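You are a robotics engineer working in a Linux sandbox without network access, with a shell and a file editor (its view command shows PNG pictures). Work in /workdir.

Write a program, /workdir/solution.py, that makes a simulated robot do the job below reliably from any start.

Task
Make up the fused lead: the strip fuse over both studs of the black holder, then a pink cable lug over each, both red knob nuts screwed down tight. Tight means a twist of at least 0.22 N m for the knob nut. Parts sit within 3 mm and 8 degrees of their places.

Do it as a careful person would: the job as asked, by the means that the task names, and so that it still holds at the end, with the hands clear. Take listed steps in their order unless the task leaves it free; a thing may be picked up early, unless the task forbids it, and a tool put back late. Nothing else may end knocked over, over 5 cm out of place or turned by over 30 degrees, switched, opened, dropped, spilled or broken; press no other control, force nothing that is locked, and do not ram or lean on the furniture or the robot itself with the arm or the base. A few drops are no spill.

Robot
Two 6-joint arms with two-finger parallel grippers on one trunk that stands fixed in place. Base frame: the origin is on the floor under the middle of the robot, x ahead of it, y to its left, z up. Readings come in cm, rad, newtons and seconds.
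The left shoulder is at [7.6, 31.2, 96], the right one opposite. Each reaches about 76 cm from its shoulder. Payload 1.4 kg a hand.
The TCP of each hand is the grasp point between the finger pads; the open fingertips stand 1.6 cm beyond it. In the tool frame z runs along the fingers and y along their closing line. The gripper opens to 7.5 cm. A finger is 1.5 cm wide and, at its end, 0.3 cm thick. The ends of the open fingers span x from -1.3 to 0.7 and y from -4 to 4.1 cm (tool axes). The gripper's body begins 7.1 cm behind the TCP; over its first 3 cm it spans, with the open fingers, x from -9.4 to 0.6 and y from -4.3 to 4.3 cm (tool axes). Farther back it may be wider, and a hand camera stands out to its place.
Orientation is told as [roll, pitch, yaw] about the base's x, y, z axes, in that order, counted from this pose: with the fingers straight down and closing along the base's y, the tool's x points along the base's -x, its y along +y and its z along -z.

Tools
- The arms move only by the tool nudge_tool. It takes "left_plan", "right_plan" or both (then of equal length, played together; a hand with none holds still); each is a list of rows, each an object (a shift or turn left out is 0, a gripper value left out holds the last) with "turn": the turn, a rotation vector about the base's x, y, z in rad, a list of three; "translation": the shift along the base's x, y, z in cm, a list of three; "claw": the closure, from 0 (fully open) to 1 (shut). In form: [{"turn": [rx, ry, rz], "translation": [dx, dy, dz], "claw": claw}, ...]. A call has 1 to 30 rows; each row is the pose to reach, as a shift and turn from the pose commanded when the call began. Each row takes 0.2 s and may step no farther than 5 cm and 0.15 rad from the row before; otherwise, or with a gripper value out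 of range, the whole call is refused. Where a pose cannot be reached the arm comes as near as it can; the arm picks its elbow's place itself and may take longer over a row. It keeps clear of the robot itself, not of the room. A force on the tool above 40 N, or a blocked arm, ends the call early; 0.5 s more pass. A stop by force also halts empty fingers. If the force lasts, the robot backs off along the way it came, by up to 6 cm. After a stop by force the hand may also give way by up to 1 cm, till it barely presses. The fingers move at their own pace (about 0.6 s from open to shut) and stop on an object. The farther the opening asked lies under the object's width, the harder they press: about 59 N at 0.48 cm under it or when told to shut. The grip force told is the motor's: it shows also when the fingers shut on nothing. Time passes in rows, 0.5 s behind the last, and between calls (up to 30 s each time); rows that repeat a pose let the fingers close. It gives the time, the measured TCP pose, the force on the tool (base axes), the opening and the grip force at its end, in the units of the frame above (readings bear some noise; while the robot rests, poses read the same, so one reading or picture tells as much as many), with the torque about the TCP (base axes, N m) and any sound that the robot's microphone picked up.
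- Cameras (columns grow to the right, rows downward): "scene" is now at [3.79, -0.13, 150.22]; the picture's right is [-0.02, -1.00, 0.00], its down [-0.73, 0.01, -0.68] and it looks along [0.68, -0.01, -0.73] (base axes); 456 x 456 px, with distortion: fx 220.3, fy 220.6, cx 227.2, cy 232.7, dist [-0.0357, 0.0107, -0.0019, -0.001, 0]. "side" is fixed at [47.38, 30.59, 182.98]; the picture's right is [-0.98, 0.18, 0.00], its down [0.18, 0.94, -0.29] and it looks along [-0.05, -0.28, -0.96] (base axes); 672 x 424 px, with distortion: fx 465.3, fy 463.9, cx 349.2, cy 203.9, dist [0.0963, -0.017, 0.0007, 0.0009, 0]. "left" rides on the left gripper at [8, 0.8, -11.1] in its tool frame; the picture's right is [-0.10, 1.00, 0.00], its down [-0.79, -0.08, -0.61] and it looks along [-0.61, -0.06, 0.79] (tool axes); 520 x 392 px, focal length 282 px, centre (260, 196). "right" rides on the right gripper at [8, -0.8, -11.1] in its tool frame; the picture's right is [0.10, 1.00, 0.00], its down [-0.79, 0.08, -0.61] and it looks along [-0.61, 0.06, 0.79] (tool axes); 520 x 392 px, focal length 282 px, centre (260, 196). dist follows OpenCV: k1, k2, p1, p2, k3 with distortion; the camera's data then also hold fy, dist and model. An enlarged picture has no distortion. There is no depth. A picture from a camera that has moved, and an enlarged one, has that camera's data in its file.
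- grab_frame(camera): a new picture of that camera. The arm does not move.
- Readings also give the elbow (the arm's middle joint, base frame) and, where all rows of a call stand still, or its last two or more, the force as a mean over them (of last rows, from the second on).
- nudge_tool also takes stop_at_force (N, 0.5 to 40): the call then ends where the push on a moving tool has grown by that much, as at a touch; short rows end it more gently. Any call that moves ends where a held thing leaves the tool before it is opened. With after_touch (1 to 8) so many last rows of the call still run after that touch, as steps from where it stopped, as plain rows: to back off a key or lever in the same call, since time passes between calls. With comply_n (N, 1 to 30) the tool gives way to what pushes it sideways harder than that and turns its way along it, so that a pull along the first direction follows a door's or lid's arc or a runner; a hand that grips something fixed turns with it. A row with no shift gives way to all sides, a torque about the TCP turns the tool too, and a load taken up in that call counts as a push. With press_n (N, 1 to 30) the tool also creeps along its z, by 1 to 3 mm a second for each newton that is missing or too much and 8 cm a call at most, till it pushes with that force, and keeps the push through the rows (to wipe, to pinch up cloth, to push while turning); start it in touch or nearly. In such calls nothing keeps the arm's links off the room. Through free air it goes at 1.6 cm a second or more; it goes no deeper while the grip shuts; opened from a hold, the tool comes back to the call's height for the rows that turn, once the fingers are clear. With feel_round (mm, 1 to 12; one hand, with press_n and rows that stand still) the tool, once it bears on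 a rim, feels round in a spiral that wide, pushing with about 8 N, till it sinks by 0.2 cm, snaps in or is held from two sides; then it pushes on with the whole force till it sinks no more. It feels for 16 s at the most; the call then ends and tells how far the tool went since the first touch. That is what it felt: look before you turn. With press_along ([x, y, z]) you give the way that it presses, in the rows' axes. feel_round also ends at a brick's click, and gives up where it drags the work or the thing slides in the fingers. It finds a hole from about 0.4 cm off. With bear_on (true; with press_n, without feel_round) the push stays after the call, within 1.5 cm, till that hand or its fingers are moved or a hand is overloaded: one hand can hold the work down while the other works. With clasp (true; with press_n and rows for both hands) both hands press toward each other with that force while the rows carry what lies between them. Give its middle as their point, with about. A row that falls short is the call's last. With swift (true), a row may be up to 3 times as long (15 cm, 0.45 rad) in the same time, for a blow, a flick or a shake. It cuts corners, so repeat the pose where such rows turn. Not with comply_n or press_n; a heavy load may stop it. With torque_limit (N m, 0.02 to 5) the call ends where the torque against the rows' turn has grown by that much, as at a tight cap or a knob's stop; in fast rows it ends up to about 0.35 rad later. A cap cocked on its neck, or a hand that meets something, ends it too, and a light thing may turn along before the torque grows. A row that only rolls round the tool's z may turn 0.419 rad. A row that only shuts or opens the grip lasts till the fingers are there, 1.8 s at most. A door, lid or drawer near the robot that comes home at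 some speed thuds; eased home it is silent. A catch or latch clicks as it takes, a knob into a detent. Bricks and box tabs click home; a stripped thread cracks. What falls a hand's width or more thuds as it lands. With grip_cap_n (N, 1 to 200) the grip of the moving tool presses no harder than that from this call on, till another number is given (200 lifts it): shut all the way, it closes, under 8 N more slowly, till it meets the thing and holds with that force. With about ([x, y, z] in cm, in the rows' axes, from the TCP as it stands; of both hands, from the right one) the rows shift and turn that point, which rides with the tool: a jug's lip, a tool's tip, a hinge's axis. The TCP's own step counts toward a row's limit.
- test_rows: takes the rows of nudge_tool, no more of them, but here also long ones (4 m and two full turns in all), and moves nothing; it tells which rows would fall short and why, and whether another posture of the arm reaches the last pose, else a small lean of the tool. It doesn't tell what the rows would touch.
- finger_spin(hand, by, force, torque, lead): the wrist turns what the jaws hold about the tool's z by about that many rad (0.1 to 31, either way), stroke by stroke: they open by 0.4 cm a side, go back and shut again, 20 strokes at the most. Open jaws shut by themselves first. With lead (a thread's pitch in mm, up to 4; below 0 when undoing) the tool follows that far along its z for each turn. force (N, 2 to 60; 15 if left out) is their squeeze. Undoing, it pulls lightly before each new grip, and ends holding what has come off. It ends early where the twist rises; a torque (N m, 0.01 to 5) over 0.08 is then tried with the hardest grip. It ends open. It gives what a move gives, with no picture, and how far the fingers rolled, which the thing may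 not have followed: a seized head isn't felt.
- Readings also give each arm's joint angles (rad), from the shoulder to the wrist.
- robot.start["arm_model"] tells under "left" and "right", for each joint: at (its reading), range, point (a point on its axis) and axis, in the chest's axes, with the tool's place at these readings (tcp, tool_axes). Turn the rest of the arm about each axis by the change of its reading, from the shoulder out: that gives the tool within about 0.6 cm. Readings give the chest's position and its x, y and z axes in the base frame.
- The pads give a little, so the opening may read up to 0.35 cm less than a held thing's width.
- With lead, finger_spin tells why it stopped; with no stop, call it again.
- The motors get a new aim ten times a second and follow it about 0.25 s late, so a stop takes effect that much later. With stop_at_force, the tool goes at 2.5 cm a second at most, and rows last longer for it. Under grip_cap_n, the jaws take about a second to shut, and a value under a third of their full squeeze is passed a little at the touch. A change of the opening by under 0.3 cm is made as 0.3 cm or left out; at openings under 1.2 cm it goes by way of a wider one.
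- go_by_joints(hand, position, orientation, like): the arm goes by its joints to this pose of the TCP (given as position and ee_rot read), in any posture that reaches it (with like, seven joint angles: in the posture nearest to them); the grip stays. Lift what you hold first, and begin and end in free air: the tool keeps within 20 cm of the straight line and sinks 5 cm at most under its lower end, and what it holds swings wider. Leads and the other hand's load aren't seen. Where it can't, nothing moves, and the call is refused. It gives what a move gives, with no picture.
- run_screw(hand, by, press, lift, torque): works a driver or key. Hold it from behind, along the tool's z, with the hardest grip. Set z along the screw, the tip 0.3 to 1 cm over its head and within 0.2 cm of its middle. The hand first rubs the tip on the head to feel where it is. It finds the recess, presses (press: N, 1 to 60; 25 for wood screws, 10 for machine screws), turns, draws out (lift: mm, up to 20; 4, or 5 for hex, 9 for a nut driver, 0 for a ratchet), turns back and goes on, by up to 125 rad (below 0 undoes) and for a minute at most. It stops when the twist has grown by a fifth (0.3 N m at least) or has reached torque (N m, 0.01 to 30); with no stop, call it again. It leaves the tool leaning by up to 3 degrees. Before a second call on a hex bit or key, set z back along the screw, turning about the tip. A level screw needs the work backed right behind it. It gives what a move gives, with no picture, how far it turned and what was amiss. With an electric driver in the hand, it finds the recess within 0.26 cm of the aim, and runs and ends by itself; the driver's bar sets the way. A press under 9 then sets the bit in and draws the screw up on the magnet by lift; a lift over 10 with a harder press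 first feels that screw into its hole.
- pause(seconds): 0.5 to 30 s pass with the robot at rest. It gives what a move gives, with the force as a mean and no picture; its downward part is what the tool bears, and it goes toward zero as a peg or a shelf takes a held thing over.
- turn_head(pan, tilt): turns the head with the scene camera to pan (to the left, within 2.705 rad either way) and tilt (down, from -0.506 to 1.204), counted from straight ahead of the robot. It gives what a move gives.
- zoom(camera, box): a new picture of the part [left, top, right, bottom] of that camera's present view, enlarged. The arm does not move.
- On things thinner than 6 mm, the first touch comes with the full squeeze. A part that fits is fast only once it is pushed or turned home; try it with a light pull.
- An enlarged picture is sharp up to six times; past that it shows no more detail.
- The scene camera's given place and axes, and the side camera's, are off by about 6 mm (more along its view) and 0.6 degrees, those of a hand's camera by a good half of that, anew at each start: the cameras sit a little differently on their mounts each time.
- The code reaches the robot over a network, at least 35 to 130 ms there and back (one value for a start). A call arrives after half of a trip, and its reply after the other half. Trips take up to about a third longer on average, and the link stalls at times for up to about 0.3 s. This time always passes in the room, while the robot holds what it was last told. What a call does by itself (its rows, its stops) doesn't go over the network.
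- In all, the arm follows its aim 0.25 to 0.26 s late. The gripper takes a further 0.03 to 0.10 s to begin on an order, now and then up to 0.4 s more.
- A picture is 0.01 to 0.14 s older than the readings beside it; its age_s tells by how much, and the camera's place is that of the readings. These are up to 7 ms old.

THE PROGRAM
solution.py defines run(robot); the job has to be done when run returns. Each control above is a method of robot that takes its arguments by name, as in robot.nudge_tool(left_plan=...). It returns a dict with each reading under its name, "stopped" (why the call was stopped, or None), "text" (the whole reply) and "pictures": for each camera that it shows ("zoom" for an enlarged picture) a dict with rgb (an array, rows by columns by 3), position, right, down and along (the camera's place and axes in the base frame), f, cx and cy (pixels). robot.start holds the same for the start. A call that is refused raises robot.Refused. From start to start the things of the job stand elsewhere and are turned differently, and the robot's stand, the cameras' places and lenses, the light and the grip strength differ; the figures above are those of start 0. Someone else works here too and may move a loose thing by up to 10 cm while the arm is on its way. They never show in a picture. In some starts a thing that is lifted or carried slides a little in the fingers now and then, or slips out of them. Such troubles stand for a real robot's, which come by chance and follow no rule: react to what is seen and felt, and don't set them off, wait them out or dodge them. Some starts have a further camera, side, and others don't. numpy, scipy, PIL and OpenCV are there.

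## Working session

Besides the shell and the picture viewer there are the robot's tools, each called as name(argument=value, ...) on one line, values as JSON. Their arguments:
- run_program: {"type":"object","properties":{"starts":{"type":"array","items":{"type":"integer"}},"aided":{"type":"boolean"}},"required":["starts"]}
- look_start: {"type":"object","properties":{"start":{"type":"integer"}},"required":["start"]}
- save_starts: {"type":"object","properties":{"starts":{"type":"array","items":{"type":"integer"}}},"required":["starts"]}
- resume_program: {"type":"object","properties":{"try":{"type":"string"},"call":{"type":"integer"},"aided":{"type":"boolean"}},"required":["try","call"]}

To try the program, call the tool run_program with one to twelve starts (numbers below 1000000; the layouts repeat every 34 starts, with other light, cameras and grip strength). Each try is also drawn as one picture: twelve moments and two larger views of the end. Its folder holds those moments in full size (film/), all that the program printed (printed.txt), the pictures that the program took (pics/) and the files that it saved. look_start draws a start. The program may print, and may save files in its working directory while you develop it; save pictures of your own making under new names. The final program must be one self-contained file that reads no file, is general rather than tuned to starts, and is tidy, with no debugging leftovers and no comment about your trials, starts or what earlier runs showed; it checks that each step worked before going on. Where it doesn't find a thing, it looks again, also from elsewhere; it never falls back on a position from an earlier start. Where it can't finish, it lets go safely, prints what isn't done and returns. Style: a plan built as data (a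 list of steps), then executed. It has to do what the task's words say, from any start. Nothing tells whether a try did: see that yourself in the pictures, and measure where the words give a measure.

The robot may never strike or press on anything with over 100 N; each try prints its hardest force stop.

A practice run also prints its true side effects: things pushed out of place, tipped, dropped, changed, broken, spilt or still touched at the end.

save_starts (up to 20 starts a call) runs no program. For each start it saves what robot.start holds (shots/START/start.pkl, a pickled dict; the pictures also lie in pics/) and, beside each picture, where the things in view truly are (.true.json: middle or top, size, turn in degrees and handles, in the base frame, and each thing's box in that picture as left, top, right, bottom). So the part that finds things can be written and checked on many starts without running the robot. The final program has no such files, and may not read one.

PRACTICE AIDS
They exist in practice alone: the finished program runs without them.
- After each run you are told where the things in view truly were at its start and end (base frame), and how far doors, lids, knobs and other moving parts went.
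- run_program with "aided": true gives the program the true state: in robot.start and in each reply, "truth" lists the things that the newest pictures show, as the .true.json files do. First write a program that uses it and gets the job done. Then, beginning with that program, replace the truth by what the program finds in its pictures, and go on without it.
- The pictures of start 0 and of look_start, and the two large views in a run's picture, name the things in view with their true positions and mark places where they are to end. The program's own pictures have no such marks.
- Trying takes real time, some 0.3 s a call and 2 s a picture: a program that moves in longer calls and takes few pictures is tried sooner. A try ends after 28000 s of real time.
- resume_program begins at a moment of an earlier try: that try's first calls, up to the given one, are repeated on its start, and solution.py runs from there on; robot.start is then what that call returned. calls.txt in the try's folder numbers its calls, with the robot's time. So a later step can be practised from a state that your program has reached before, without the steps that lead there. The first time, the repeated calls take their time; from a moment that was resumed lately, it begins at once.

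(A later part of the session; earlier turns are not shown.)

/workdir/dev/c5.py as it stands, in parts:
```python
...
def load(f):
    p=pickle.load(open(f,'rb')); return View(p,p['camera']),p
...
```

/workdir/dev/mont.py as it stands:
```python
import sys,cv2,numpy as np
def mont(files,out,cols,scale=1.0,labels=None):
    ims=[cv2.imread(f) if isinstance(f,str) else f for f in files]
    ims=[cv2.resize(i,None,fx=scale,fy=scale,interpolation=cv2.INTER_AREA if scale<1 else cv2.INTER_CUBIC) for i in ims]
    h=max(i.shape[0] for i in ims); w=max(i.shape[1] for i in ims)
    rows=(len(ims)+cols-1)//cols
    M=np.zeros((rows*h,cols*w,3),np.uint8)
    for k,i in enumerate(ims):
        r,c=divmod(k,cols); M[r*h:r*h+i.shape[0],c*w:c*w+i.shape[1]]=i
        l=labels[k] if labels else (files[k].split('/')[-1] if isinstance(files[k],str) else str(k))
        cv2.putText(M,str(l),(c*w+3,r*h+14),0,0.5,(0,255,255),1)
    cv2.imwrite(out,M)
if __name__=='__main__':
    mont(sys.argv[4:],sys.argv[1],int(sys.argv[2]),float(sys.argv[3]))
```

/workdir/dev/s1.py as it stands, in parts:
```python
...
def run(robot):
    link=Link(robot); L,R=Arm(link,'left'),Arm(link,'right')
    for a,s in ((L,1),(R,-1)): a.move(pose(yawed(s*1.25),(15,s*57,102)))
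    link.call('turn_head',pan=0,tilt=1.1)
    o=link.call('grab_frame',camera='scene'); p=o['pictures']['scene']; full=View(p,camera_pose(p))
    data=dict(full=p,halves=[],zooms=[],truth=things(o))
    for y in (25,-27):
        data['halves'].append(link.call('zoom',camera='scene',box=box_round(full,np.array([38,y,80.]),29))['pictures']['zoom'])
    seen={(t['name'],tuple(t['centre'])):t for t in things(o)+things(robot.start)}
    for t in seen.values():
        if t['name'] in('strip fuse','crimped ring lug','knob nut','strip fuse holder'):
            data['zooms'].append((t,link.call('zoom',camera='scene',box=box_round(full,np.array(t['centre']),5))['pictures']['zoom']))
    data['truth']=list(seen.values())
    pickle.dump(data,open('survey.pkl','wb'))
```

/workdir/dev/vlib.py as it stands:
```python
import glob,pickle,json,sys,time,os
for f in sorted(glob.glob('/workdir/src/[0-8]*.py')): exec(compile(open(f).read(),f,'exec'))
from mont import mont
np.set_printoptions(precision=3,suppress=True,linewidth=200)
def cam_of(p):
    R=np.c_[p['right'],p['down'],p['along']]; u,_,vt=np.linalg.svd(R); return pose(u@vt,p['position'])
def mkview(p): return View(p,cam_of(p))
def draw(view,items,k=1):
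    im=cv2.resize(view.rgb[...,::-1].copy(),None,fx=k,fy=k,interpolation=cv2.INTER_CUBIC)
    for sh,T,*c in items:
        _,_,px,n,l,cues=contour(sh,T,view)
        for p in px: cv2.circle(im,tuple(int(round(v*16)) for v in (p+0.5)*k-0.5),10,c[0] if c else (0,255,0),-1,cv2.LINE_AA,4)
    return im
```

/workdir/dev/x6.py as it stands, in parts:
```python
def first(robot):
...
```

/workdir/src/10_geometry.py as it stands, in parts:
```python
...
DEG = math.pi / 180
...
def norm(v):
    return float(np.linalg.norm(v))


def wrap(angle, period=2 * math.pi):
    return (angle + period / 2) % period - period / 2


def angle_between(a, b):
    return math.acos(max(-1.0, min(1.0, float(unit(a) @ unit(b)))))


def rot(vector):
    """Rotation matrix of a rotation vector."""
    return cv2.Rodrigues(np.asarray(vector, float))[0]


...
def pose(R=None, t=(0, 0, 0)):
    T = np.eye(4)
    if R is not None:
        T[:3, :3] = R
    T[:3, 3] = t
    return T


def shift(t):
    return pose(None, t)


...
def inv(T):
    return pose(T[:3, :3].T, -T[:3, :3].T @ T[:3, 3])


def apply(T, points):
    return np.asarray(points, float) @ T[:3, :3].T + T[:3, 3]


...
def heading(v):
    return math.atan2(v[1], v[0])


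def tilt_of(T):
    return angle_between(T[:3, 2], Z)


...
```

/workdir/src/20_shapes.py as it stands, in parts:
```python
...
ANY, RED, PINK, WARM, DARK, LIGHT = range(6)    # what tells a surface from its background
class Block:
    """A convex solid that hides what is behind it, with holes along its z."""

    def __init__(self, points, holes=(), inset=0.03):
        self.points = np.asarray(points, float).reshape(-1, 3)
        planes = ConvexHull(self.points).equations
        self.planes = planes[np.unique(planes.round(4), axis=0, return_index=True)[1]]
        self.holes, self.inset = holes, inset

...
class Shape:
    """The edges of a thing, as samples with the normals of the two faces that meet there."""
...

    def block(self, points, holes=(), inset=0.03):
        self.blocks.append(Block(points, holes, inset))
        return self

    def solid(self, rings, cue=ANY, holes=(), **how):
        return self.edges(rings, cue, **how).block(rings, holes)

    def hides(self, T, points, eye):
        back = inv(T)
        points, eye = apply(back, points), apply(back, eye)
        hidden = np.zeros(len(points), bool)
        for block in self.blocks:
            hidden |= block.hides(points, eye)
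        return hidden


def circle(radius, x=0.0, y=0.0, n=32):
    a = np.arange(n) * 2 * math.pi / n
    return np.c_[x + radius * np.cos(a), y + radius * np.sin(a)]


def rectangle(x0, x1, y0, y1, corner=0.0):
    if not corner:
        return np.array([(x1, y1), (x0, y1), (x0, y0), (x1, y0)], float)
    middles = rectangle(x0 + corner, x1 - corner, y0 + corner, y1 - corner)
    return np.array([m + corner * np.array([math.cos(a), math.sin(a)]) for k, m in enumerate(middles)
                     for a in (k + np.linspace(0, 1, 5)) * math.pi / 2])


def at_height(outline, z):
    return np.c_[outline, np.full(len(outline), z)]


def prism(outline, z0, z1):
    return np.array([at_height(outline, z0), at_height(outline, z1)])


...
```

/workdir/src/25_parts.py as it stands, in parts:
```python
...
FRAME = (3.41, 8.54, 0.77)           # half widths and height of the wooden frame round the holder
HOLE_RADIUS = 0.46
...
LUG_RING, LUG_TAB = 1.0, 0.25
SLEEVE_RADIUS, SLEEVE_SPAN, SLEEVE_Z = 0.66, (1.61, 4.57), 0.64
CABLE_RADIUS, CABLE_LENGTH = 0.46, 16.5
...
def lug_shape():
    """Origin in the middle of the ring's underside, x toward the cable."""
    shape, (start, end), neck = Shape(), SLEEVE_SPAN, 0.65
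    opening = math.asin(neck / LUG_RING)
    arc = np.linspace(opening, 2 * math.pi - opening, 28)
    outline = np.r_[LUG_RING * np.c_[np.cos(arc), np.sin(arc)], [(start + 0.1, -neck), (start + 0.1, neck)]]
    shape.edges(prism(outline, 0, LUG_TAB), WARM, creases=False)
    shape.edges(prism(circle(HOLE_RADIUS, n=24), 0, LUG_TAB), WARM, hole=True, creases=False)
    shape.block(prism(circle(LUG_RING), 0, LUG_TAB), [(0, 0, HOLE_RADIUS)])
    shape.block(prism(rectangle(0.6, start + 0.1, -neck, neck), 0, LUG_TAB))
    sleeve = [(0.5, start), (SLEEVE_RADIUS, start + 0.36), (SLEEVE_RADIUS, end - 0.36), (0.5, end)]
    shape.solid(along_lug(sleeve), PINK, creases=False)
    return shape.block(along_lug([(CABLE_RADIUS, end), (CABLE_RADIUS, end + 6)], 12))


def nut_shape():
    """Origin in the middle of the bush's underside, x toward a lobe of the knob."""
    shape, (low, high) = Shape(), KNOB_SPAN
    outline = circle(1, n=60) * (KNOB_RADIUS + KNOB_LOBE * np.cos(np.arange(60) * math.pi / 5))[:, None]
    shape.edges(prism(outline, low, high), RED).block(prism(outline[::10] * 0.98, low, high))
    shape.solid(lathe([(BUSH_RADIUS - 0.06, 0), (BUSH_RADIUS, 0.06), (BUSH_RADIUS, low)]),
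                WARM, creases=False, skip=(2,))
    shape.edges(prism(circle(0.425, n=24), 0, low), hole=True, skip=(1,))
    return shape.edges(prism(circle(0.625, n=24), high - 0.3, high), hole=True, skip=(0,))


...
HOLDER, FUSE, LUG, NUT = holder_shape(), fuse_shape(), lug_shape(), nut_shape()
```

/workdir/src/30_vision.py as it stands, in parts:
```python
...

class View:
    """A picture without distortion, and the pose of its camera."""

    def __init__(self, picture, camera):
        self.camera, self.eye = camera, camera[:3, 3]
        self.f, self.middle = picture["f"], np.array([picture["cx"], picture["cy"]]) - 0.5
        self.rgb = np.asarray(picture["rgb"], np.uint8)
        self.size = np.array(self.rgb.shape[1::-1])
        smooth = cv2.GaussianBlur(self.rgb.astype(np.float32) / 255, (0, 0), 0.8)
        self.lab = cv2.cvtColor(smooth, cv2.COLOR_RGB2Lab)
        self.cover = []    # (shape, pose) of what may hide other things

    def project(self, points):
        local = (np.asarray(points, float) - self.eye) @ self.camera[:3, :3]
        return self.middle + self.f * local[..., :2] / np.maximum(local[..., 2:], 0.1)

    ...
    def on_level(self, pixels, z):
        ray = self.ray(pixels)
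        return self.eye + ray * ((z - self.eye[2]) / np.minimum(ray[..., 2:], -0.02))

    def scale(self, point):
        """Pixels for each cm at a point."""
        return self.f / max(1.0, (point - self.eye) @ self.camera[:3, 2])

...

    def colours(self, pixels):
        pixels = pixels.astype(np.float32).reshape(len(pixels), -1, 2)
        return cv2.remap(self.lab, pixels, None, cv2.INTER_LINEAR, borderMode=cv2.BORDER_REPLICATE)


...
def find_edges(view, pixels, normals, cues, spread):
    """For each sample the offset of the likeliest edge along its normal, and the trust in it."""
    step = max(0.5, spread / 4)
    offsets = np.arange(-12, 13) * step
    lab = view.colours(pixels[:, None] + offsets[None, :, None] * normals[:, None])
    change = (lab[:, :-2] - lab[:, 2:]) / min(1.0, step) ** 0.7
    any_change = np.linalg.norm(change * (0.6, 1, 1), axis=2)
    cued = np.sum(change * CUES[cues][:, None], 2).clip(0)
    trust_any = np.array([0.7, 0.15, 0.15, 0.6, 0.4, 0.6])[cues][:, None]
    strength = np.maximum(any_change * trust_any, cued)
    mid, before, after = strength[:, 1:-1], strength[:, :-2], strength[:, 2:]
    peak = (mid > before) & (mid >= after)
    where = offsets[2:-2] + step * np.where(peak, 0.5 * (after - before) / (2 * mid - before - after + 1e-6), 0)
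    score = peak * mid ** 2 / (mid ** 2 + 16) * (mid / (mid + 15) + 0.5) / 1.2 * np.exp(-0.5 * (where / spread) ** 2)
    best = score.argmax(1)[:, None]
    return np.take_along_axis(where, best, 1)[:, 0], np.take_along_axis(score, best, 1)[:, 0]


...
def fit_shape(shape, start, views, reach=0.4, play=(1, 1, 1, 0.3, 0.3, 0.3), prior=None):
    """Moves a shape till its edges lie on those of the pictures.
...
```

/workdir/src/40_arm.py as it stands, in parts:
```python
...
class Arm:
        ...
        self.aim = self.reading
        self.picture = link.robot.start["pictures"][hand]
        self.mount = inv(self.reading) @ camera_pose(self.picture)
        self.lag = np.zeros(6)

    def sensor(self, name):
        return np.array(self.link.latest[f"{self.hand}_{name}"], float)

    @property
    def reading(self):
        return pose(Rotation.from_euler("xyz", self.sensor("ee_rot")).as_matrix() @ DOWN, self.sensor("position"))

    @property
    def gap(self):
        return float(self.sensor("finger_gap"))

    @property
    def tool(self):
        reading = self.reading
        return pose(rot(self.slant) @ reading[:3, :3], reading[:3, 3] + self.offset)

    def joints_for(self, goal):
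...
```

```bash
cd /workdir && python3 - <<'EOF'
import re
p='src/20_shapes.py'; s=open(p).read()
s=s.replace('''    def __init__(self, points, holes=(), inset=0.03):
        self.points = np.asarray(points, float).reshape(-1, 3)
''','''    INSET = 0.03

    def __init__(self, points, cue, holes):
        self.points = np.asarray(points, float).reshape(-1, 3)
''').replace("self.holes, self.inset = holes, inset","self.cue, self.holes = cue, holes").replace("self.inset","self.INSET")
s=s.replace('''    def block(self, points, holes=(), inset=0.03):
        self.blocks.append(Block(points, holes, inset))''','''    def block(self, points, cue=ANY, holes=()):
        self.blocks.append(Block(points, cue, holes))''').replace(".block(rings, holes)",".block(rings, cue, holes)")
s=s.replace('''    def hides(self, T, points, eye):
        back''','''    @property
    def corners(self):
        return np.concatenate([block.points for block in self.blocks if block.cue != ANY])

    def hides(self, T, points, eye):
        back''')
open(p,'w').write(s)
p='src/25_parts.py'; s=open(p).read()
s=s.replace("0, LUG_TAB), [(0, 0, HOLE_RADIUS)])","0, LUG_TAB), WARM, [(0, 0, HOLE_RADIUS)])").replace("-neck, neck), 0, LUG_TAB))","-neck, neck), 0, LUG_TAB), WARM)")
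s=s.replace("outline[::10] * 0.98, low, high))","outline[::5] * 0.99, low, high), RED)")
s=s.replace("(CABLE_RADIUS, end + 6)","(CABLE_RADIUS, end + 3)")
open(p,'w').write(s)
p='src/30_vision.py'; s=open(p).read()
s=s.replace('''        smooth = cv2.GaussianBlur(self.rgb.astype(np.float32) / 255, (0, 0), 0.8)
        self.lab = cv2.cvtColor(smooth, cv2.COLOR_RGB2Lab)
''','''        smooth = cv2.GaussianBlur(self.rgb.astype(np.float32) / 255, (0, 0), 0.8)
        self.lab, self.tints = cv2.cvtColor(smooth, cv2.COLOR_RGB2Lab), tints(smooth)
''').replace('''class View:''','''def band(value, low, high, soft):
    return np.clip(np.minimum(value - low, high - value) / soft + 0.5, 0, 1)


def tints(rgb):
    """For each cue, how surely each pixel has that colour."""
    hue, vivid, bright = cv2.split(cv2.cvtColor(rgb, cv2.COLOR_RGB2HSV))
    hue, bright = wrap(hue, 360), bright / max(0.05, float(np.percentile(bright, 65)))
    lit = band(bright, 0.22, 99, 0.1)
    return {RED: band(hue, -20, 11, 4) * band(vivid, 0.42, 2, 0.1) * lit,
            PINK: band(hue, -85, -22, 6) * band(vivid, 0.27, 2, 0.08) * lit,
            WARM: band(hue, 13, 60, 4) * band(vivid, 0.27, 2, 0.08) * lit,
            DARK: band(bright, -1, 0.5, 0.25) * band(vivid, -1, 0.5, 0.1),
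            LIGHT: band(vivid, -1, 0.2, 0.06) * band(bright, 1.25, 99, 0.15)}


class View:''')
s=s.replace('''    def colours(self, pixels):
        pixels = pixels.astype(np.float32).reshape(len(pixels), -1, 2)
        return cv2.remap(self.lab, pixels, None, cv2.INTER_LINEAR, borderMode=cv2.BORDER_REPLICATE)
''','''    def paint(self, shape, T, canvas, place=lambda pixels: pixels):
        """Fills the outline of each block with 1 + its cue, the nearest last."""
        solids = [(apply(T, block.points), block.cue) for block in shape.blocks]
        for points, cue in sorted(solids, key=lambda solid: -norm(solid[0].mean(0) - self.eye)):
            outline = np.clip(place(self.project(points)) * 16, -1e6, 1e6).astype(np.int32)
            cv2.fillConvexPoly(canvas, cv2.convexHull(outline), 1 + cue, shift=4)
        return canvas


def sample(image, pixels):
    return cv2.remap(image, pixels.astype(np.float32), None, cv2.INTER_LINEAR, borderMode=cv2.BORDER_REPLICATE)
''').replace("view.colours(pixels[:, None]","sample(view.lab, pixels[:, None]")
open(p,'w').write(s)
EOF
cat > src/32_finding.py <<'EOF'
# ---------------------------------------------------------------- finding things by their colours

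class Patch:
    """The part of a picture round a point, where poses are judged by the colours they would cover."""

    SCALE, SLACK = 10, 10    # pixels for each cm, and how many of them a guess may be off

    def __init__(self, view, point, radius):
        self.view, self.middle = view, view.project(point)
        self.half, self.step = int(radius * self.SCALE) + self.SLACK, view.scale(point) / self.SCALE
        span = np.arange(-self.half, self.half + 1) * self.step
        pixels = np.stack(np.meshgrid(span, span), -1) + self.middle
        hidden = self.blank()
        for shape, T in view.cover:
            view.paint(shape, T, hidden, self.place)
        self.open = ((hidden == 0) & view.inside(pixels, 0)).astype(np.float32)
        self.tints = {cue: sample(tint, pixels) * self.open for cue, tint in view.tints.items()}

    def blank(self):
        return np.zeros((2 * self.half + 1,) * 2, np.uint8)

    def place(self, pixels):
        return (pixels - self.middle) / self.step + self.half

    def slide(self, kind, T):
        """The pose shifted on its level to where its colours fit best, and their gain there."""
        painted = self.view.paint(kind.shape, T, self.blank(), self.place)
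        inner = painted[self.SLACK:-self.SLACK, self.SLACK:-self.SLACK]
        gain = sum(cv2.matchTemplate(2 * self.tints[cue] - self.open, (inner == 1 + cue).astype(np.float32), cv2.TM_CCORR)
                   for cue in (kind.cue, WARM))
        _, best, _, at = cv2.minMaxLoc(gain)
        core = apply(T, kind.core)
        moved = self.view.on_level(self.view.project(core) + (np.array(at) - self.SLACK) * self.step, core[2])
        return best, shift(moved - core) @ T

    def overlap(self, kind, T):
        """From 0 to 1: how well the colours round a pose are those of the thing and end where it ends."""
        painted = self.view.paint(kind.shape, T, self.blank(), self.place)
        near = cv2.dilate(painted, cv2.getStructuringElement(cv2.MORPH_ELLIPSE, (13, 13))) > 0
        both, either = 0.0, 0.5 * self.SCALE ** 2
        for cue, spill in ((kind.cue, 1.0), (WARM, 0.4)):
            inside = painted == 1 + cue
            both += self.tints[cue][inside].sum()
            either += self.open[inside].sum() + spill * self.tints[cue][near & ~inside].sum()
        return float(both / either)


@dataclass
class Part:
    kind: "Kind"
    pose: np.ndarray
    trust: float = 1.0
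    cable: np.ndarray = field(default_factory=lambda: np.zeros((0, 3)))

    @property
    def core(self):
        return apply(self.pose, self.kind.core)

    @property
    def points(self):
        return np.concatenate([apply(self.pose, self.kind.shape.corners), self.cable])


def spots(kind, view, scale):
    """The pixels at which the colour of a kind of part is thickest."""
    thick = cv2.GaussianBlur(view.tints[kind.cue], (0, 0), 0.5 * scale)
    width = 2 * int(1.6 * scale) + 1
    peaks = (thick == cv2.dilate(thick, np.ones((width, width), np.uint8))) & (thick > 0.3)
    return cv2.connectedComponentsWithStats(peaks.astype(np.uint8))[3][1:]


def identify(kind, view, pixel, ground, guesses=(), finalists=4):
    """The part that best explains the picture at a pixel, lying on the ground or near one of the guesses."""
    starts = []
    for R in kind.postures:
        rise = (R @ kind.core)[2] - (kind.shape.corners @ R[2]).min()
        starts.append(pose(R, ground.meet(view, pixel, rise) - R @ kind.core))
    patch = Patch(view, apply(starts[0], kind.core), kind.radius + 0.7)
    guesses = [T for T in guesses if norm(view.project(apply(T, kind.core)) - pixel) < 2 * patch.step * patch.SCALE]
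    ranked = sorted((patch.slide(kind, T) for T in starts), key=lambda found: -found[0])
    tried = [(0.03, patch.slide(kind, T)[1]) for T in guesses]
    for _, T in ranked:
        if len(tried) < finalists + len(guesses) and all(kind.differ(T, other) for _, other in tried):
            tried.append((0.02 * (tilt_of(T) < 0.1), T))
    parts = []
    for bonus, T in tried:
        fit = fit_shape(kind.shape, T, [view], 0.25, (0.5, 0.5, 0.25, 0.12, 0.12, 0.2))
        parts.append(Part(kind, fit.pose, bonus + 0.7 * patch.overlap(kind, fit.pose) + 0.5 * fit.match))
    return max(parts, key=lambda part: part.trust)


class Grid:
    """Square cells over the bench; rows go along x and columns along y."""

    CELL, CORNER, SIZE = 0.25, np.array([0.0, -70.0]), np.array([360, 560])

    @classmethod
    def index(cls, points):
        cells = np.rint((np.asarray(points)[..., :2] - cls.CORNER) / cls.CELL).astype(int)
        return cells[..., 0].clip(0, cls.SIZE[0] - 1), cells[..., 1].clip(0, cls.SIZE[1] - 1)

    @classmethod
    def centres(cls, z):
        cells = np.moveaxis(np.indices(cls.SIZE), 0, -1) * cls.CELL + cls.CORNER
        return np.concatenate([cells, np.full((*cls.SIZE, 1), z)], -1)


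def from_above(views, cue, z):
    """One colour of the pictures, laid on the grid at a height."""
    total, count = 0.0, 1e-6
    for view in views:
        pixels = view.project(Grid.centres(z))
        total, count = total + sample(view.tints[cue], pixels) * view.inside(pixels), count + view.inside(pixels)
    return (total / count).astype(np.float32)


def holder_guesses(views):
    """Poses at which a wooden frame lies round a black body, the likeliest first."""
    warm, dark = from_above(views, WARM, PALLET_TOP + FRAME[2]), from_above(views, DARK, PALLET_TOP + 2)
    cells = np.moveaxis(np.mgrid[-44:45, -44:45], 0, -1) * Grid.CELL
    found = []
    for yaw in np.arange(-90, 90, 5) * DEG:
        x, y = np.moveaxis(np.abs(cells @ rot(yaw * Z)[:2, :2]), -1, 0)
        body, frame, rim = ((x < 2.2) & (y < 7.3), (x < FRAME[0]) & (y < FRAME[1]), (x < 4.6) & (y < 9.8))
        share = lambda area: (area / area.sum()).astype(np.float32)
        gain = (cv2.filter2D(warm, -1, share(frame & ~body) - share(rim & ~frame))
                + cv2.filter2D(dark, -1, share(body) - share(rim & ~frame)))
        _, best, _, (column, row) = cv2.minMaxLoc(gain)
        found.append((best, pose(rot(yaw * Z), (*(Grid.CORNER + Grid.CELL * np.array([row, column])), PALLET_TOP))))
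    return [T for _, T in sorted(found, key=lambda guess: -guess[0])[:2]]


def trace_cable(lug, dark, ground):
    """Follows the dark line that leaves a lug's sleeve; a point for each cm, draped over the ground."""
    ridge = cv2.GaussianBlur(dark, (0, 0), 1.2) - 0.8 * cv2.GaussianBlur(dark, (0, 0), 5)
    start, bends = apply(lug, (SLEEVE_SPAN[1], 0, SLEEVE_Z)), np.array([0, 0.06, -0.06, 0.2, -0.2, 0.45, -0.45])
    paths, ways, gains = start[None, None, :2], np.array([heading(lug[:3, 0])]), np.zeros(1)
    for _ in range(int(CABLE_LENGTH)):
        ways = (ways[:, None] + bends).ravel()
        paths = np.repeat(paths, len(bends), 0)
        ends = paths[:, -1] + np.c_[np.cos(ways), np.sin(ways)]
        gains = (gains[:, None] - 0.15 * np.abs(bends) - 1.2 * bends ** 2).ravel() + ridge[Grid.index(ends)]
        kept = np.argsort(-gains)[:300]
        paths, ways, gains = np.concatenate([paths, ends[:, None]], 1)[kept], ways[kept], gains[kept]
    under = np.r_[start[2], ground.height(paths[0, 1:]) + CABLE_RADIUS]
    steps = np.arange(len(under))
    return np.c_[paths[0], (under - 0.3 * np.abs(steps[:, None] - steps)).max(1)]


EOF
cat > src/34_ground.py <<'EOF'
# ---------------------------------------------------------------- heights of the workplace

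BENCH_TOP, PALLET_TOP = 78.0, 79.4
PALLET = (-18.0, 7.0, -30.0, 30.0)       # the sides of the pallet, in the holder's frame
FUSE_REST = (0.9, 3.1, -21.3, -16.7)
WORK_AREA = (-30.0, 14.0, -50.0, 50.0)   # the tools of the bench lie behind it
ROBOT_PLATE = Shape().block(prism(rectangle(-20, 16.2, -45, 45), 83.5, 85.3))


class Ground:
    """The height of the highest thing over each cell of the grid."""

    def __init__(self, z=None):
        self.z = np.full(Grid.SIZE, BENCH_TOP, np.float32) if z is None else z.copy()

    def add(self, points):
        cells = np.stack(Grid.index(points)[::-1], -1).astype(np.int32)
        inside = cv2.fillConvexPoly(np.zeros(Grid.SIZE, np.uint8), cv2.convexHull(cells), 1) > 0
        self.z[inside] = np.maximum(self.z[inside], points[:, 2].max())

    def add_shape(self, shape, T):
        for block in shape.blocks:
            self.add(apply(T, block.points))

    def with_parts(self, parts):
        ground = Ground(self.z)
        section = at_height(circle(CABLE_RADIUS + 0.2, n=8), CABLE_RADIUS)
        for part in parts:
            ground.add_shape(part.kind.shape, part.pose)
            for a, b in zip(part.cable, part.cable[1:]):
                ground.add(np.r_[a + section, b + section])
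        return ground

    def widened(self, margin):
        width = 2 * round(margin / Grid.CELL) + 1
        return Ground(cv2.dilate(self.z, cv2.getStructuringElement(cv2.MORPH_ELLIPSE, (width, width))))

    def height(self, points):
        return self.z[Grid.index(points)]

    def meet(self, view, pixel, rise):
        """The point at a pixel that lies so far above its support."""
        for level in PALLET_TOP + np.array([2.15, FRAME[2], 0]):
            point = view.on_level(pixel, level + rise)
            if self.height(point) > level - 0.05:
                return point
        return view.on_level(pixel, BENCH_TOP + rise)


def fixture(holder):
    """The pallet and what is fixed on it."""
    ground = Ground()
    ground.add(apply(holder, at_height(rectangle(*PALLET), 0)))
    ground.add(apply(holder, at_height(rectangle(*FUSE_REST), FRAME[2])))
    ground.add_shape(HOLDER, holder)
    return ground


def within(points, holder, sides):
    x, y, _ = np.moveaxis(apply(inv(holder), points), -1, 0)
    return (sides[0] < x) & (x < sides[1]) & (sides[2] < y) & (y < sides[3])


EOF
cat > src/36_kinds.py <<'EOF'
# ---------------------------------------------------------------- the kinds of part, and how each is gripped

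def turns(axis, degrees):
    return [rot(a * DEG * axis) for a in degrees]


def products(*lists):
    return [np.linalg.multi_dot([np.eye(3), *Rs]) for Rs in itertools.product(*lists)]


@dataclass(eq=False)
class Kind:
    name: str
    count: int
    shape: Shape
    cue: int
    core: np.ndarray    # the middle of the coloured body
    radius: float       # how far the part reaches from there
    order: int          # its symmetry about z
    postures: list      # how it may lie

    def differ(self, A, B):
        """Whether two poses are more than small variants of each other."""
        spin = abs(wrap(heading((A[:3, :3].T @ B[:3, :3])[:, 0]), 2 * math.pi / self.order))
        return angle_between(A[:3, 2], B[:3, 2]) > 0.4 or spin > 0.25


FUSES = Kind("fuse", 1, FUSE, LIGHT, np.array([0, 0, 0.6]), 4.4, 2,
             products(turns(Z, range(0, 360, 12)), turns(Y, (0, 90, 180))))
LUGS = Kind("lug", 2, LUG, PINK, np.array([3.1, 0, SLEEVE_Z]), 4.2, 1,
            products(turns(Z, range(0, 360, 12)), turns(X, (0, 35, -35, 70, -70, 110, -110, 140, -140, 180))))
NUTS = Kind("nut", 2, NUT, RED, np.array([0, 0, 1.78]), 2.0, 6,
            products(turns(Z, (0, 20, 40)), turns(X, (0, 180)))
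            + products(turns(Z, range(0, 360, 15)), turns(X, (63, 90))))
KINDS = (FUSES, LUGS, NUTS)


EOF
cat > dev/t4.py <<'EOF'
import sys; sys.path.insert(0,'/workdir/dev')
from vlib import *
ims=[];lab=[];tops=[]
names={'strip fuse':FUSES,'crimped ring lug':LUGS,'knob nut':NUTS}
for d in sorted(glob.glob('/workdir/runs/020_start*'),key=lambda s:int(s.split('start')[1])):
    D=pickle.load(open(d+'/survey.pkl','rb')); s=d.split('start')[1]
    halves=[mkview(p) for p in D['halves']]
    t0=time.time(); G=holder_guesses(halves); t,p=[z for z in D['zooms'] if z[0]['name']=='strip fuse holder'][0]
    f=fit_shape(HOLDER,G[0],[mkview(p)],.6,(1,1,.01,.001,.001,.1)); H=f.pose
    print(s,'holder',G[0][:2,3]-t['centre'][:2],H[:2,3]-t['centre'][:2],round(heading(H[:,0])/DEG,1),round(f.match,2),round(time.time()-t0,1))
    g=fixture(H); dark=from_above(halves,DARK,80); top=cv2.cvtColor((255-dark*255).astype(np.uint8),cv2.COLOR_GRAY2BGR)
    for k in KINDS:
        o=[]
        for v in halves:
            v.cover=[(ROBOT_PLATE,np.eye(4))]
            for px in spots(k,v,7):
                P=v.on_level(px,80.5)
                if within(P,H,WORK_AREA): o.append(f"({P[0]:.0f},{P[1]:.0f}){identify(k,v,px,g,finalists=2).trust:.2f}")
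        print('   ',k.name,*o)
    for t,p in D['zooms']:
        if t['name'] not in names: continue
        k=names[t['name']]; v=mkview(p); v.cover=[(ROBOT_PLATE,np.eye(4))]; c=v.project(np.array(t['centre']))
        sp=spots(k,v,v.scale(np.array(t['centre'])))
        if not len(sp): print('   none',t); continue
        t0=time.time(); part=identify(k,v,min(sp,key=lambda q:norm(q-c)),g)
        if abs(tilt_of(part.pose)/DEG-t['tilt'])>6 or part.trust<.7: print('      ',k.name,t['tilt'],round(tilt_of(part.pose)/DEG),round(part.trust,2),round(time.time()-t0,2))
        if k is LUGS:
            for r,cc in zip(*Grid.index(trace_cable(part.pose,dark,g))): cv2.circle(top,(int(cc),int(r)),1,(0,0,255),-1)
        c=c.astype(int).clip(80,376); ims.append(draw(v,[(k.shape,part.pose)])[c[1]-80:c[1]+80,c[0]-80:c[0]+80].copy()); lab.append(f"{s} {part.trust:.2f}")
    tops.append(top[50:290,100:460][::-1,::-1].copy())
mont(ims,'/tmp/m.png',10,1,lab); mont(tops,'/tmp/m2.png',4,1)
EOF
python3 dev/t4.py
```

```text
68 holder [0.75 0.25] [0.653 0.372] -0.8 0.56 0.6
    fuse (67,38)0.33 (66,33)0.28 (63,27)0.52 (62,43)0.23 (62,40)0.26 (62,36)0.38 (62,31)0.33 (62,24)0.17 (62,14)0.09 (54,25)0.17 (53,10)0.13 (53,21)0.11 (53,14)0.13 (47,7)0.21 (46,26)0.15 (46,12)0.21 (44,6)0.16 (42,21)0.18 (41,6)0.14 (39,21)0.18 (39,15)0.19 (38,3)0.48 (36,24)0.20 (35,9)0.09 (66,-19)0.11 (64,-1)0.23 (62,-12)0.17 (58,2)0.61 (58,-8)0.46 (57,-22)0.85 (45,-16)0.19 (37,-7)0.53 (35,-16)0.31 (35,2)0.56 (35,-6)0.45 (30,-1)0.15 (29,2)0.03 (29,-9)0.11 (29,-19)0.10 (29,-21)0.11
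    lug (49,19)1.01 (38,-9)0.94
    nut (59,31)0.88 (40,10)0.93
69 holder [0.25 0.25] [0.136 0.365] -0.4 0.67 0.6
    fuse (56,33)0.32 (56,28)0.31 (53,22)0.52 (53,16)0.22 (52,38)0.26 (52,35)0.27 (52,30)0.20 (52,26)0.23 (52,14)0.22 (51,9)0.25 (45,21)0.16 (42,9)0.12 (35,11)0.22 (35,20)0.13 (35,7)0.17 (32,19)0.13 (32,15)0.16 (28,16)0.12 (53,-1)0.28 (53,-4)0.21 (52,2)0.34 (48,-4)0.43 (48,-16)0.35 (47,2)0.50 (46,-36)0.25 (45,-27)0.97 (41,-34)0.18 (39,-22)0.26 (38,-29)0.18 (35,-2)0.27 (35,-4)0.27 (36,-12)0.26 (35,-6)0.27 (35,-21)0.20 (34,-32)0.19 (29,2)0.02 (27,-2)0.44
    lug (46,5)1.02 (40,14)0.99
    nut (52,19)0.90 (22,-8)0.92
70 holder [ 1. -2.] [ 1.587 -1.793] -0.0 0.51 0.6
    fuse (66,34)0.17 (66,31)0.18 (64,25)0.55 (63,41)0.24 (63,38)0.19 (63,33)0.20 (63,29)0.24 (39,12)0.32 (65,2)0.29 (65,-5)0.23 (57,2)0.02 (57,-1)0.19 (57,-4)0.46 (57,-13)0.38 (57,-25)0.92 (51,-13)0.42 (42,-15)0.28 (36,1)0.49 (36,-3)0.50 (36,-7)0.52 (30,-1)0.08 (30,-5)0.08 (30,-15)0.09
    lug (42,14)0.76 (39,-13)0.80
    nut (52,10)0.84 (64,-14)0.89
       lug 0 77 0.75 0.43
71 holder [ 0.  -0.5] [ 0.454 -0.486] 0.3 0.6 0.6
    fuse (63,26)0.49 (61,42)0.23 (61,39)0.22 (61,36)0.21 (61,30)0.24 (54,24)0.16 (53,9)0.11 (47,6)0.20 (45,11)0.17 (41,23)0.13 (41,19)0.16 (38,20)0.17 (38,14)0.20 (37,2)0.43 (36,9)0.21 (35,22)0.20 (35,11)0.20 (35,4)0.21 (63,2)0.35 (63,-6)0.23 (58,-1)0.50 (58,-5)0.50 (57,-12)0.42 (57,-18)0.51 (56,-30)0.40 (56,-23)0.84 (52,-3)0.60 (45,-8)0.29 (49,-25)0.32 (47,-28)0.28 (43,-32)0.25 (39,1)0.43 (41,-25)0.31 (37,-14)0.23 (39,-21)0.26 (38,-29)0.23 (34,-3)0.42 (29,-2)0.08 (29,-7)0.08 (25,-20)0.35
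    lug (47,15)0.98 (44,-20)0.98
    nut (32,3)0.91 (56,-15)0.89 (32,2)0.85
73 holder [-1.25  0.25] [-0.908  0.497] 0.3 0.66 0.6
    fuse (51,22)0.53 (50,40)0.21 (50,38)0.26 (50,34)0.23 (50,31)0.23 (50,26)0.25 (47,-3)0.50 (46,4)0.16 (45,10)0.15 (43,11)0.15 (42,19)0.17 (42,9)0.15 (42,5)0.16 (41,14)0.14 (36,3)0.14 (36,2)0.23 (34,20)0.18 (32,7)0.17 (31,15)0.18 (31,19)0.17 (27,16)0.15 (27,10)0.14 (25,18)0.23 (52,-1)0.15 (47,-10)0.35 (47,-14)0.38 (46,-4)0.45 (46,2)0.47 (45,-20)0.36 (45,-34)0.33 (44,-27)0.94 (40,-18)0.30 (38,-21)0.25 (39,-35)0.19 (37,-28)0.17 (36,2)0.53 (36,-3)0.40 (36,-8)0.46 (35,-14)0.27 (35,-31)0.18 (35,-21)0.18 (33,-33)0.19 (32,-18)0.18 (32,-29)0.20 (32,-35)0.21 (32,2)0.43 (32,-25)0.18 (31,-4)0.34 (27,-8)0.19 (26,-2)0.44 (26,-11)0.64 (25,2)0.48
    lug (34,-5)0.98 (23,-14)0.93
    nut (37,11)0.94 (30,0)0.94 (30,0)0.95
74 holder [ 0.25 -0.5 ] [ 0.3   -0.416] -0.8 0.67 0.6
    fuse (52,32)0.34 (51,27)0.35 (48,21)0.51 (47,17)0.28 (47,37)0.30 (47,34)0.27 (47,29)0.21 (47,25)0.23 (47,8)0.13 (47,1)0.60 (43,-4)0.55 (43,-16)0.33 (41,-36)0.18 (41,2)0.44 (40,-28)1.01 (39,-5)0.39 (38,-20)0.34 (26,2)0.02 (21,2)0.05 (20,-1)0.42 (11,-46)0.03
    lug (43,3)1.02 (44,2)0.99 (22,-13)0.95
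    nut (42,19)0.93 (35,4)0.90
78 holder [0.25 0.  ] [ 0.179 -0.052] -0.6 0.68 0.6
    fuse (51,32)0.29 (48,26)0.52 (47,42)0.29 (47,39)0.26 (47,35)0.25 (47,30)0.28 (47,23)0.17 (40,25)0.18 (38,13)0.13 (38,10)0.12 (26,19)0.12 (22,15)0.15 (21,9)0.14 (11,45)0.02 (49,2)0.36 (48,0)0.28 (48,-6)0.20 (42,2)0.54 (42,-23)0.41 (41,-29)0.42 (40,-22)0.94 (38,-15)0.36 (35,-24)0.26 (30,0)0.36 (30,-16)0.12 (27,-8)0.11 (26,2)0.21 (22,2)0.57 (22,-3)0.59 (22,-5)0.59 (21,-10)0.38 (20,-17)0.26 (20,-24)0.23 (20,-30)0.21 (20,0)0.45 (20,-3)0.49 (20,-5)0.47 (11,-46)0.06
    lug (42,11)0.97 (29,-4)1.03
    nut (30,12)0.94
   none {'name': 'knob nut', 'centre': [17.5, -10.8, 79.3], 'size': [2.9, 2.9, 2.4], 'yaw': 95.0, 'tilt': 90, 'foot_top_z': [77.5, 81.2]}
80 holder [0.25 0.  ] [0.194 0.004] -0.4 0.56 0.6
    fuse (51,28)0.26 (51,32)0.29 (48,22)0.51 (48,17)0.14 (47,38)0.27 (47,35)0.24 (47,31)0.23 (47,26)0.25 (47,18)0.17 (43,-3)0.47 (42,8)0.17 (39,20)0.22 (37,11)0.15 (38,9)0.17 (37,14)0.15 (26,19)0.18 (26,15)0.18 (23,16)0.17 (21,10)0.20 (21,18)0.24 (48,-5)0.10 (47,2)0.22 (43,-3)0.44 (43,-7)0.45 (43,-28)0.39 (43,1)0.48 (42,-33)0.44 (40,-27)0.95 (38,-20)0.34 (38,-37)0.27 (36,-36)0.28 (32,2)0.04 (22,-10)0.62 (21,-35)0.13 (21,2)0.54 (21,-15)0.36 (20,-25)0.28 (20,-28)0.18 (11,-46)0.05
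    lug (27,0)0.91 (34,-31)1.00 (27,0)0.93
    nut (42,14)0.95 (31,-8)0.95
82 holder [0.   0.25] [0.352 0.425] -0.3 0.48 0.6
    fuse (51,34)0.22 (48,27)0.49 (47,43)0.29 (47,40)0.20 (47,36)0.24 (47,32)0.26 (42,16)0.14 (40,25)0.21 (38,18)0.14 (38,10)0.17 (38,19)0.13 (38,14)0.15 (35,17)0.13 (35,5)0.42 (30,12)0.13 (26,20)0.11 (26,14)0.10 (22,15)0.17 (22,12)0.12 (11,45)0.02 (49,1)0.27 (48,-5)0.15 (43,2)0.49 (43,-4)0.55 (43,-9)0.37 (43,-11)0.43 (42,-15)0.41 (41,-28)0.42 (40,-22)0.93 (38,-13)0.31 (36,-17)0.35 (36,-24)0.25 (32,1)0.41 (31,-7)0.20 (31,-21)0.11 (29,2)0.31 (29,-0)0.25 (29,-14)0.15 (27,2)0.24 (27,-23)0.10 (27,-20)0.14 (27,-8)0.15 (23,-3)0.32 (22,1)0.63 (22,-6)0.48 (21,-10)0.35 (21,-16)0.27 (21,-23)0.20 (20,-12)0.29 (20,-29)0.21 (20,-18)0.26 (11,-46)0.11
    lug (47,22)0.84 (20,-3)0.73 (20,-5)0.91
    nut (30,17)0.93 (31,-17)0.95
84 holder [ 0.75 -0.25] [ 1.239 -0.185] -0.1 0.51 0.6
    fuse (64,32)0.49 (62,47)0.24 (62,36)0.22 (62,44)0.23 (62,41)0.24 (58,20)0.13 (55,29)0.25 (54,21)0.12 (54,14)0.14 (53,23)0.13 (53,17)0.14 (51,21)0.13 (48,11)0.17 (46,17)0.20 (45,30)0.19 (44,11)0.15 (42,28)0.19 (42,24)0.18 (42,11)0.17 (42,-4)0.04 (39,26)0.16 (38,19)0.22 (38,7)0.32 (36,14)0.27 (36,28)0.25 (36,9)0.26 (67,-15)0.10 (65,2)0.31 (65,-0)0.29 (63,-9)0.14 (58,-1)0.48 (58,2)0.54 (58,-4)0.43 (57,-12)0.40 (56,-18)0.86 (56,-24)0.39 (54,-8)0.33 (49,-19)0.18 (47,2)0.47 (47,-23)0.18 (46,-12)0.18 (46,-5)0.27 (45,-24)0.18 (43,-16)0.18 (43,-20)0.18 (43,-27)0.23 (42,-4)0.19 (42,-8)0.19 (39,-10)0.19 (39,-26)0.25 (38,-23)0.22 (38,-1)0.31 (36,-5)0.29 (36,-8)0.25 (36,-12)0.23 (36,-20)0.25 (36,-25)0.23 (30,2)0.03 (30,-2)0.07 (30,-9)0.08 (25,-17)0.41
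    lug (49,25)0.97 (37,2)0.99 (38,2)0.63
    nut (42,5)0.93 (33,10)0.87
100 holder [0.   0.25] [0.372 0.309] 0.9 0.7 0.5
    fuse (55,34)0.15 (52,27)0.53 (51,31)0.36 (51,43)0.24 (51,39)0.23 (51,35)0.23 (48,4)0.27 (47,8)0.22 (43,10)0.24 (42,18)0.14 (42,26)0.20 (39,17)0.13 (37,6)0.20 (37,1)0.16 (35,12)0.20 (35,-1)0.16 (35,25)0.22 (31,20)0.15 (28,15)0.19 (53,-5)0.12 (53,1)0.19 (47,1)0.55 (47,-12)0.39 (47,-15)0.41 (46,-22)0.87 (46,-28)0.42 (40,-20)0.26 (40,-17)0.27 (39,-24)0.19 (37,-27)0.20 (36,-10)0.28 (36,-17)0.19 (35,2)0.46 (35,-6)0.27 (34,-29)0.22 (34,-13)0.37 (34,-31)0.27 (33,-20)0.20 (33,-24)0.21 (28,2)0.48 (28,-3)0.35 (28,-27)0.16 (28,-18)0.18 (27,-24)0.16 (26,-16)0.18 (25,2)0.60 (25,0)0.45
    lug (42,13)0.99 (31,-7)0.98
    nut (49,29)0.95 (38,31)0.86
101 holder [-0.5  -0.25] [-0.482 -0.177] -0.3 0.69 0.5
    fuse (50,37)0.31 (50,33)0.32 (47,26)0.51 (47,21)0.23 (46,42)0.29 (46,39)0.22 (46,35)0.23 (46,30)0.27 (46,23)0.21 (46,13)0.08 (41,15)0.11 (39,24)0.20 (38,16)0.12 (37,18)0.13 (37,13)0.14 (29,12)0.15 (26,19)0.15 (25,13)0.11 (21,15)0.14 (11,45)0.02 (48,2)0.37 (47,-0)0.29 (42,1)0.54 (42,-1)0.45 (38,-15)0.33 (40,-30)0.42 (39,-22)0.98 (35,-24)0.21 (31,-7)0.18 (29,-0)0.40 (29,-21)0.12 (26,-8)0.15 (26,2)0.22 (22,2)0.56 (22,-3)0.60 (20,-10)0.41 (20,-16)0.28 (20,-24)0.24 (20,-30)0.23 (20,-20)0.30 (19,0)0.49 (19,-5)0.51 (11,-46)0.02
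    lug (30,22)1.04 (45,-9)0.93
    nut (36,8)0.93 (29,-16)0.95
       lug 135 112 0.9 0.45
```

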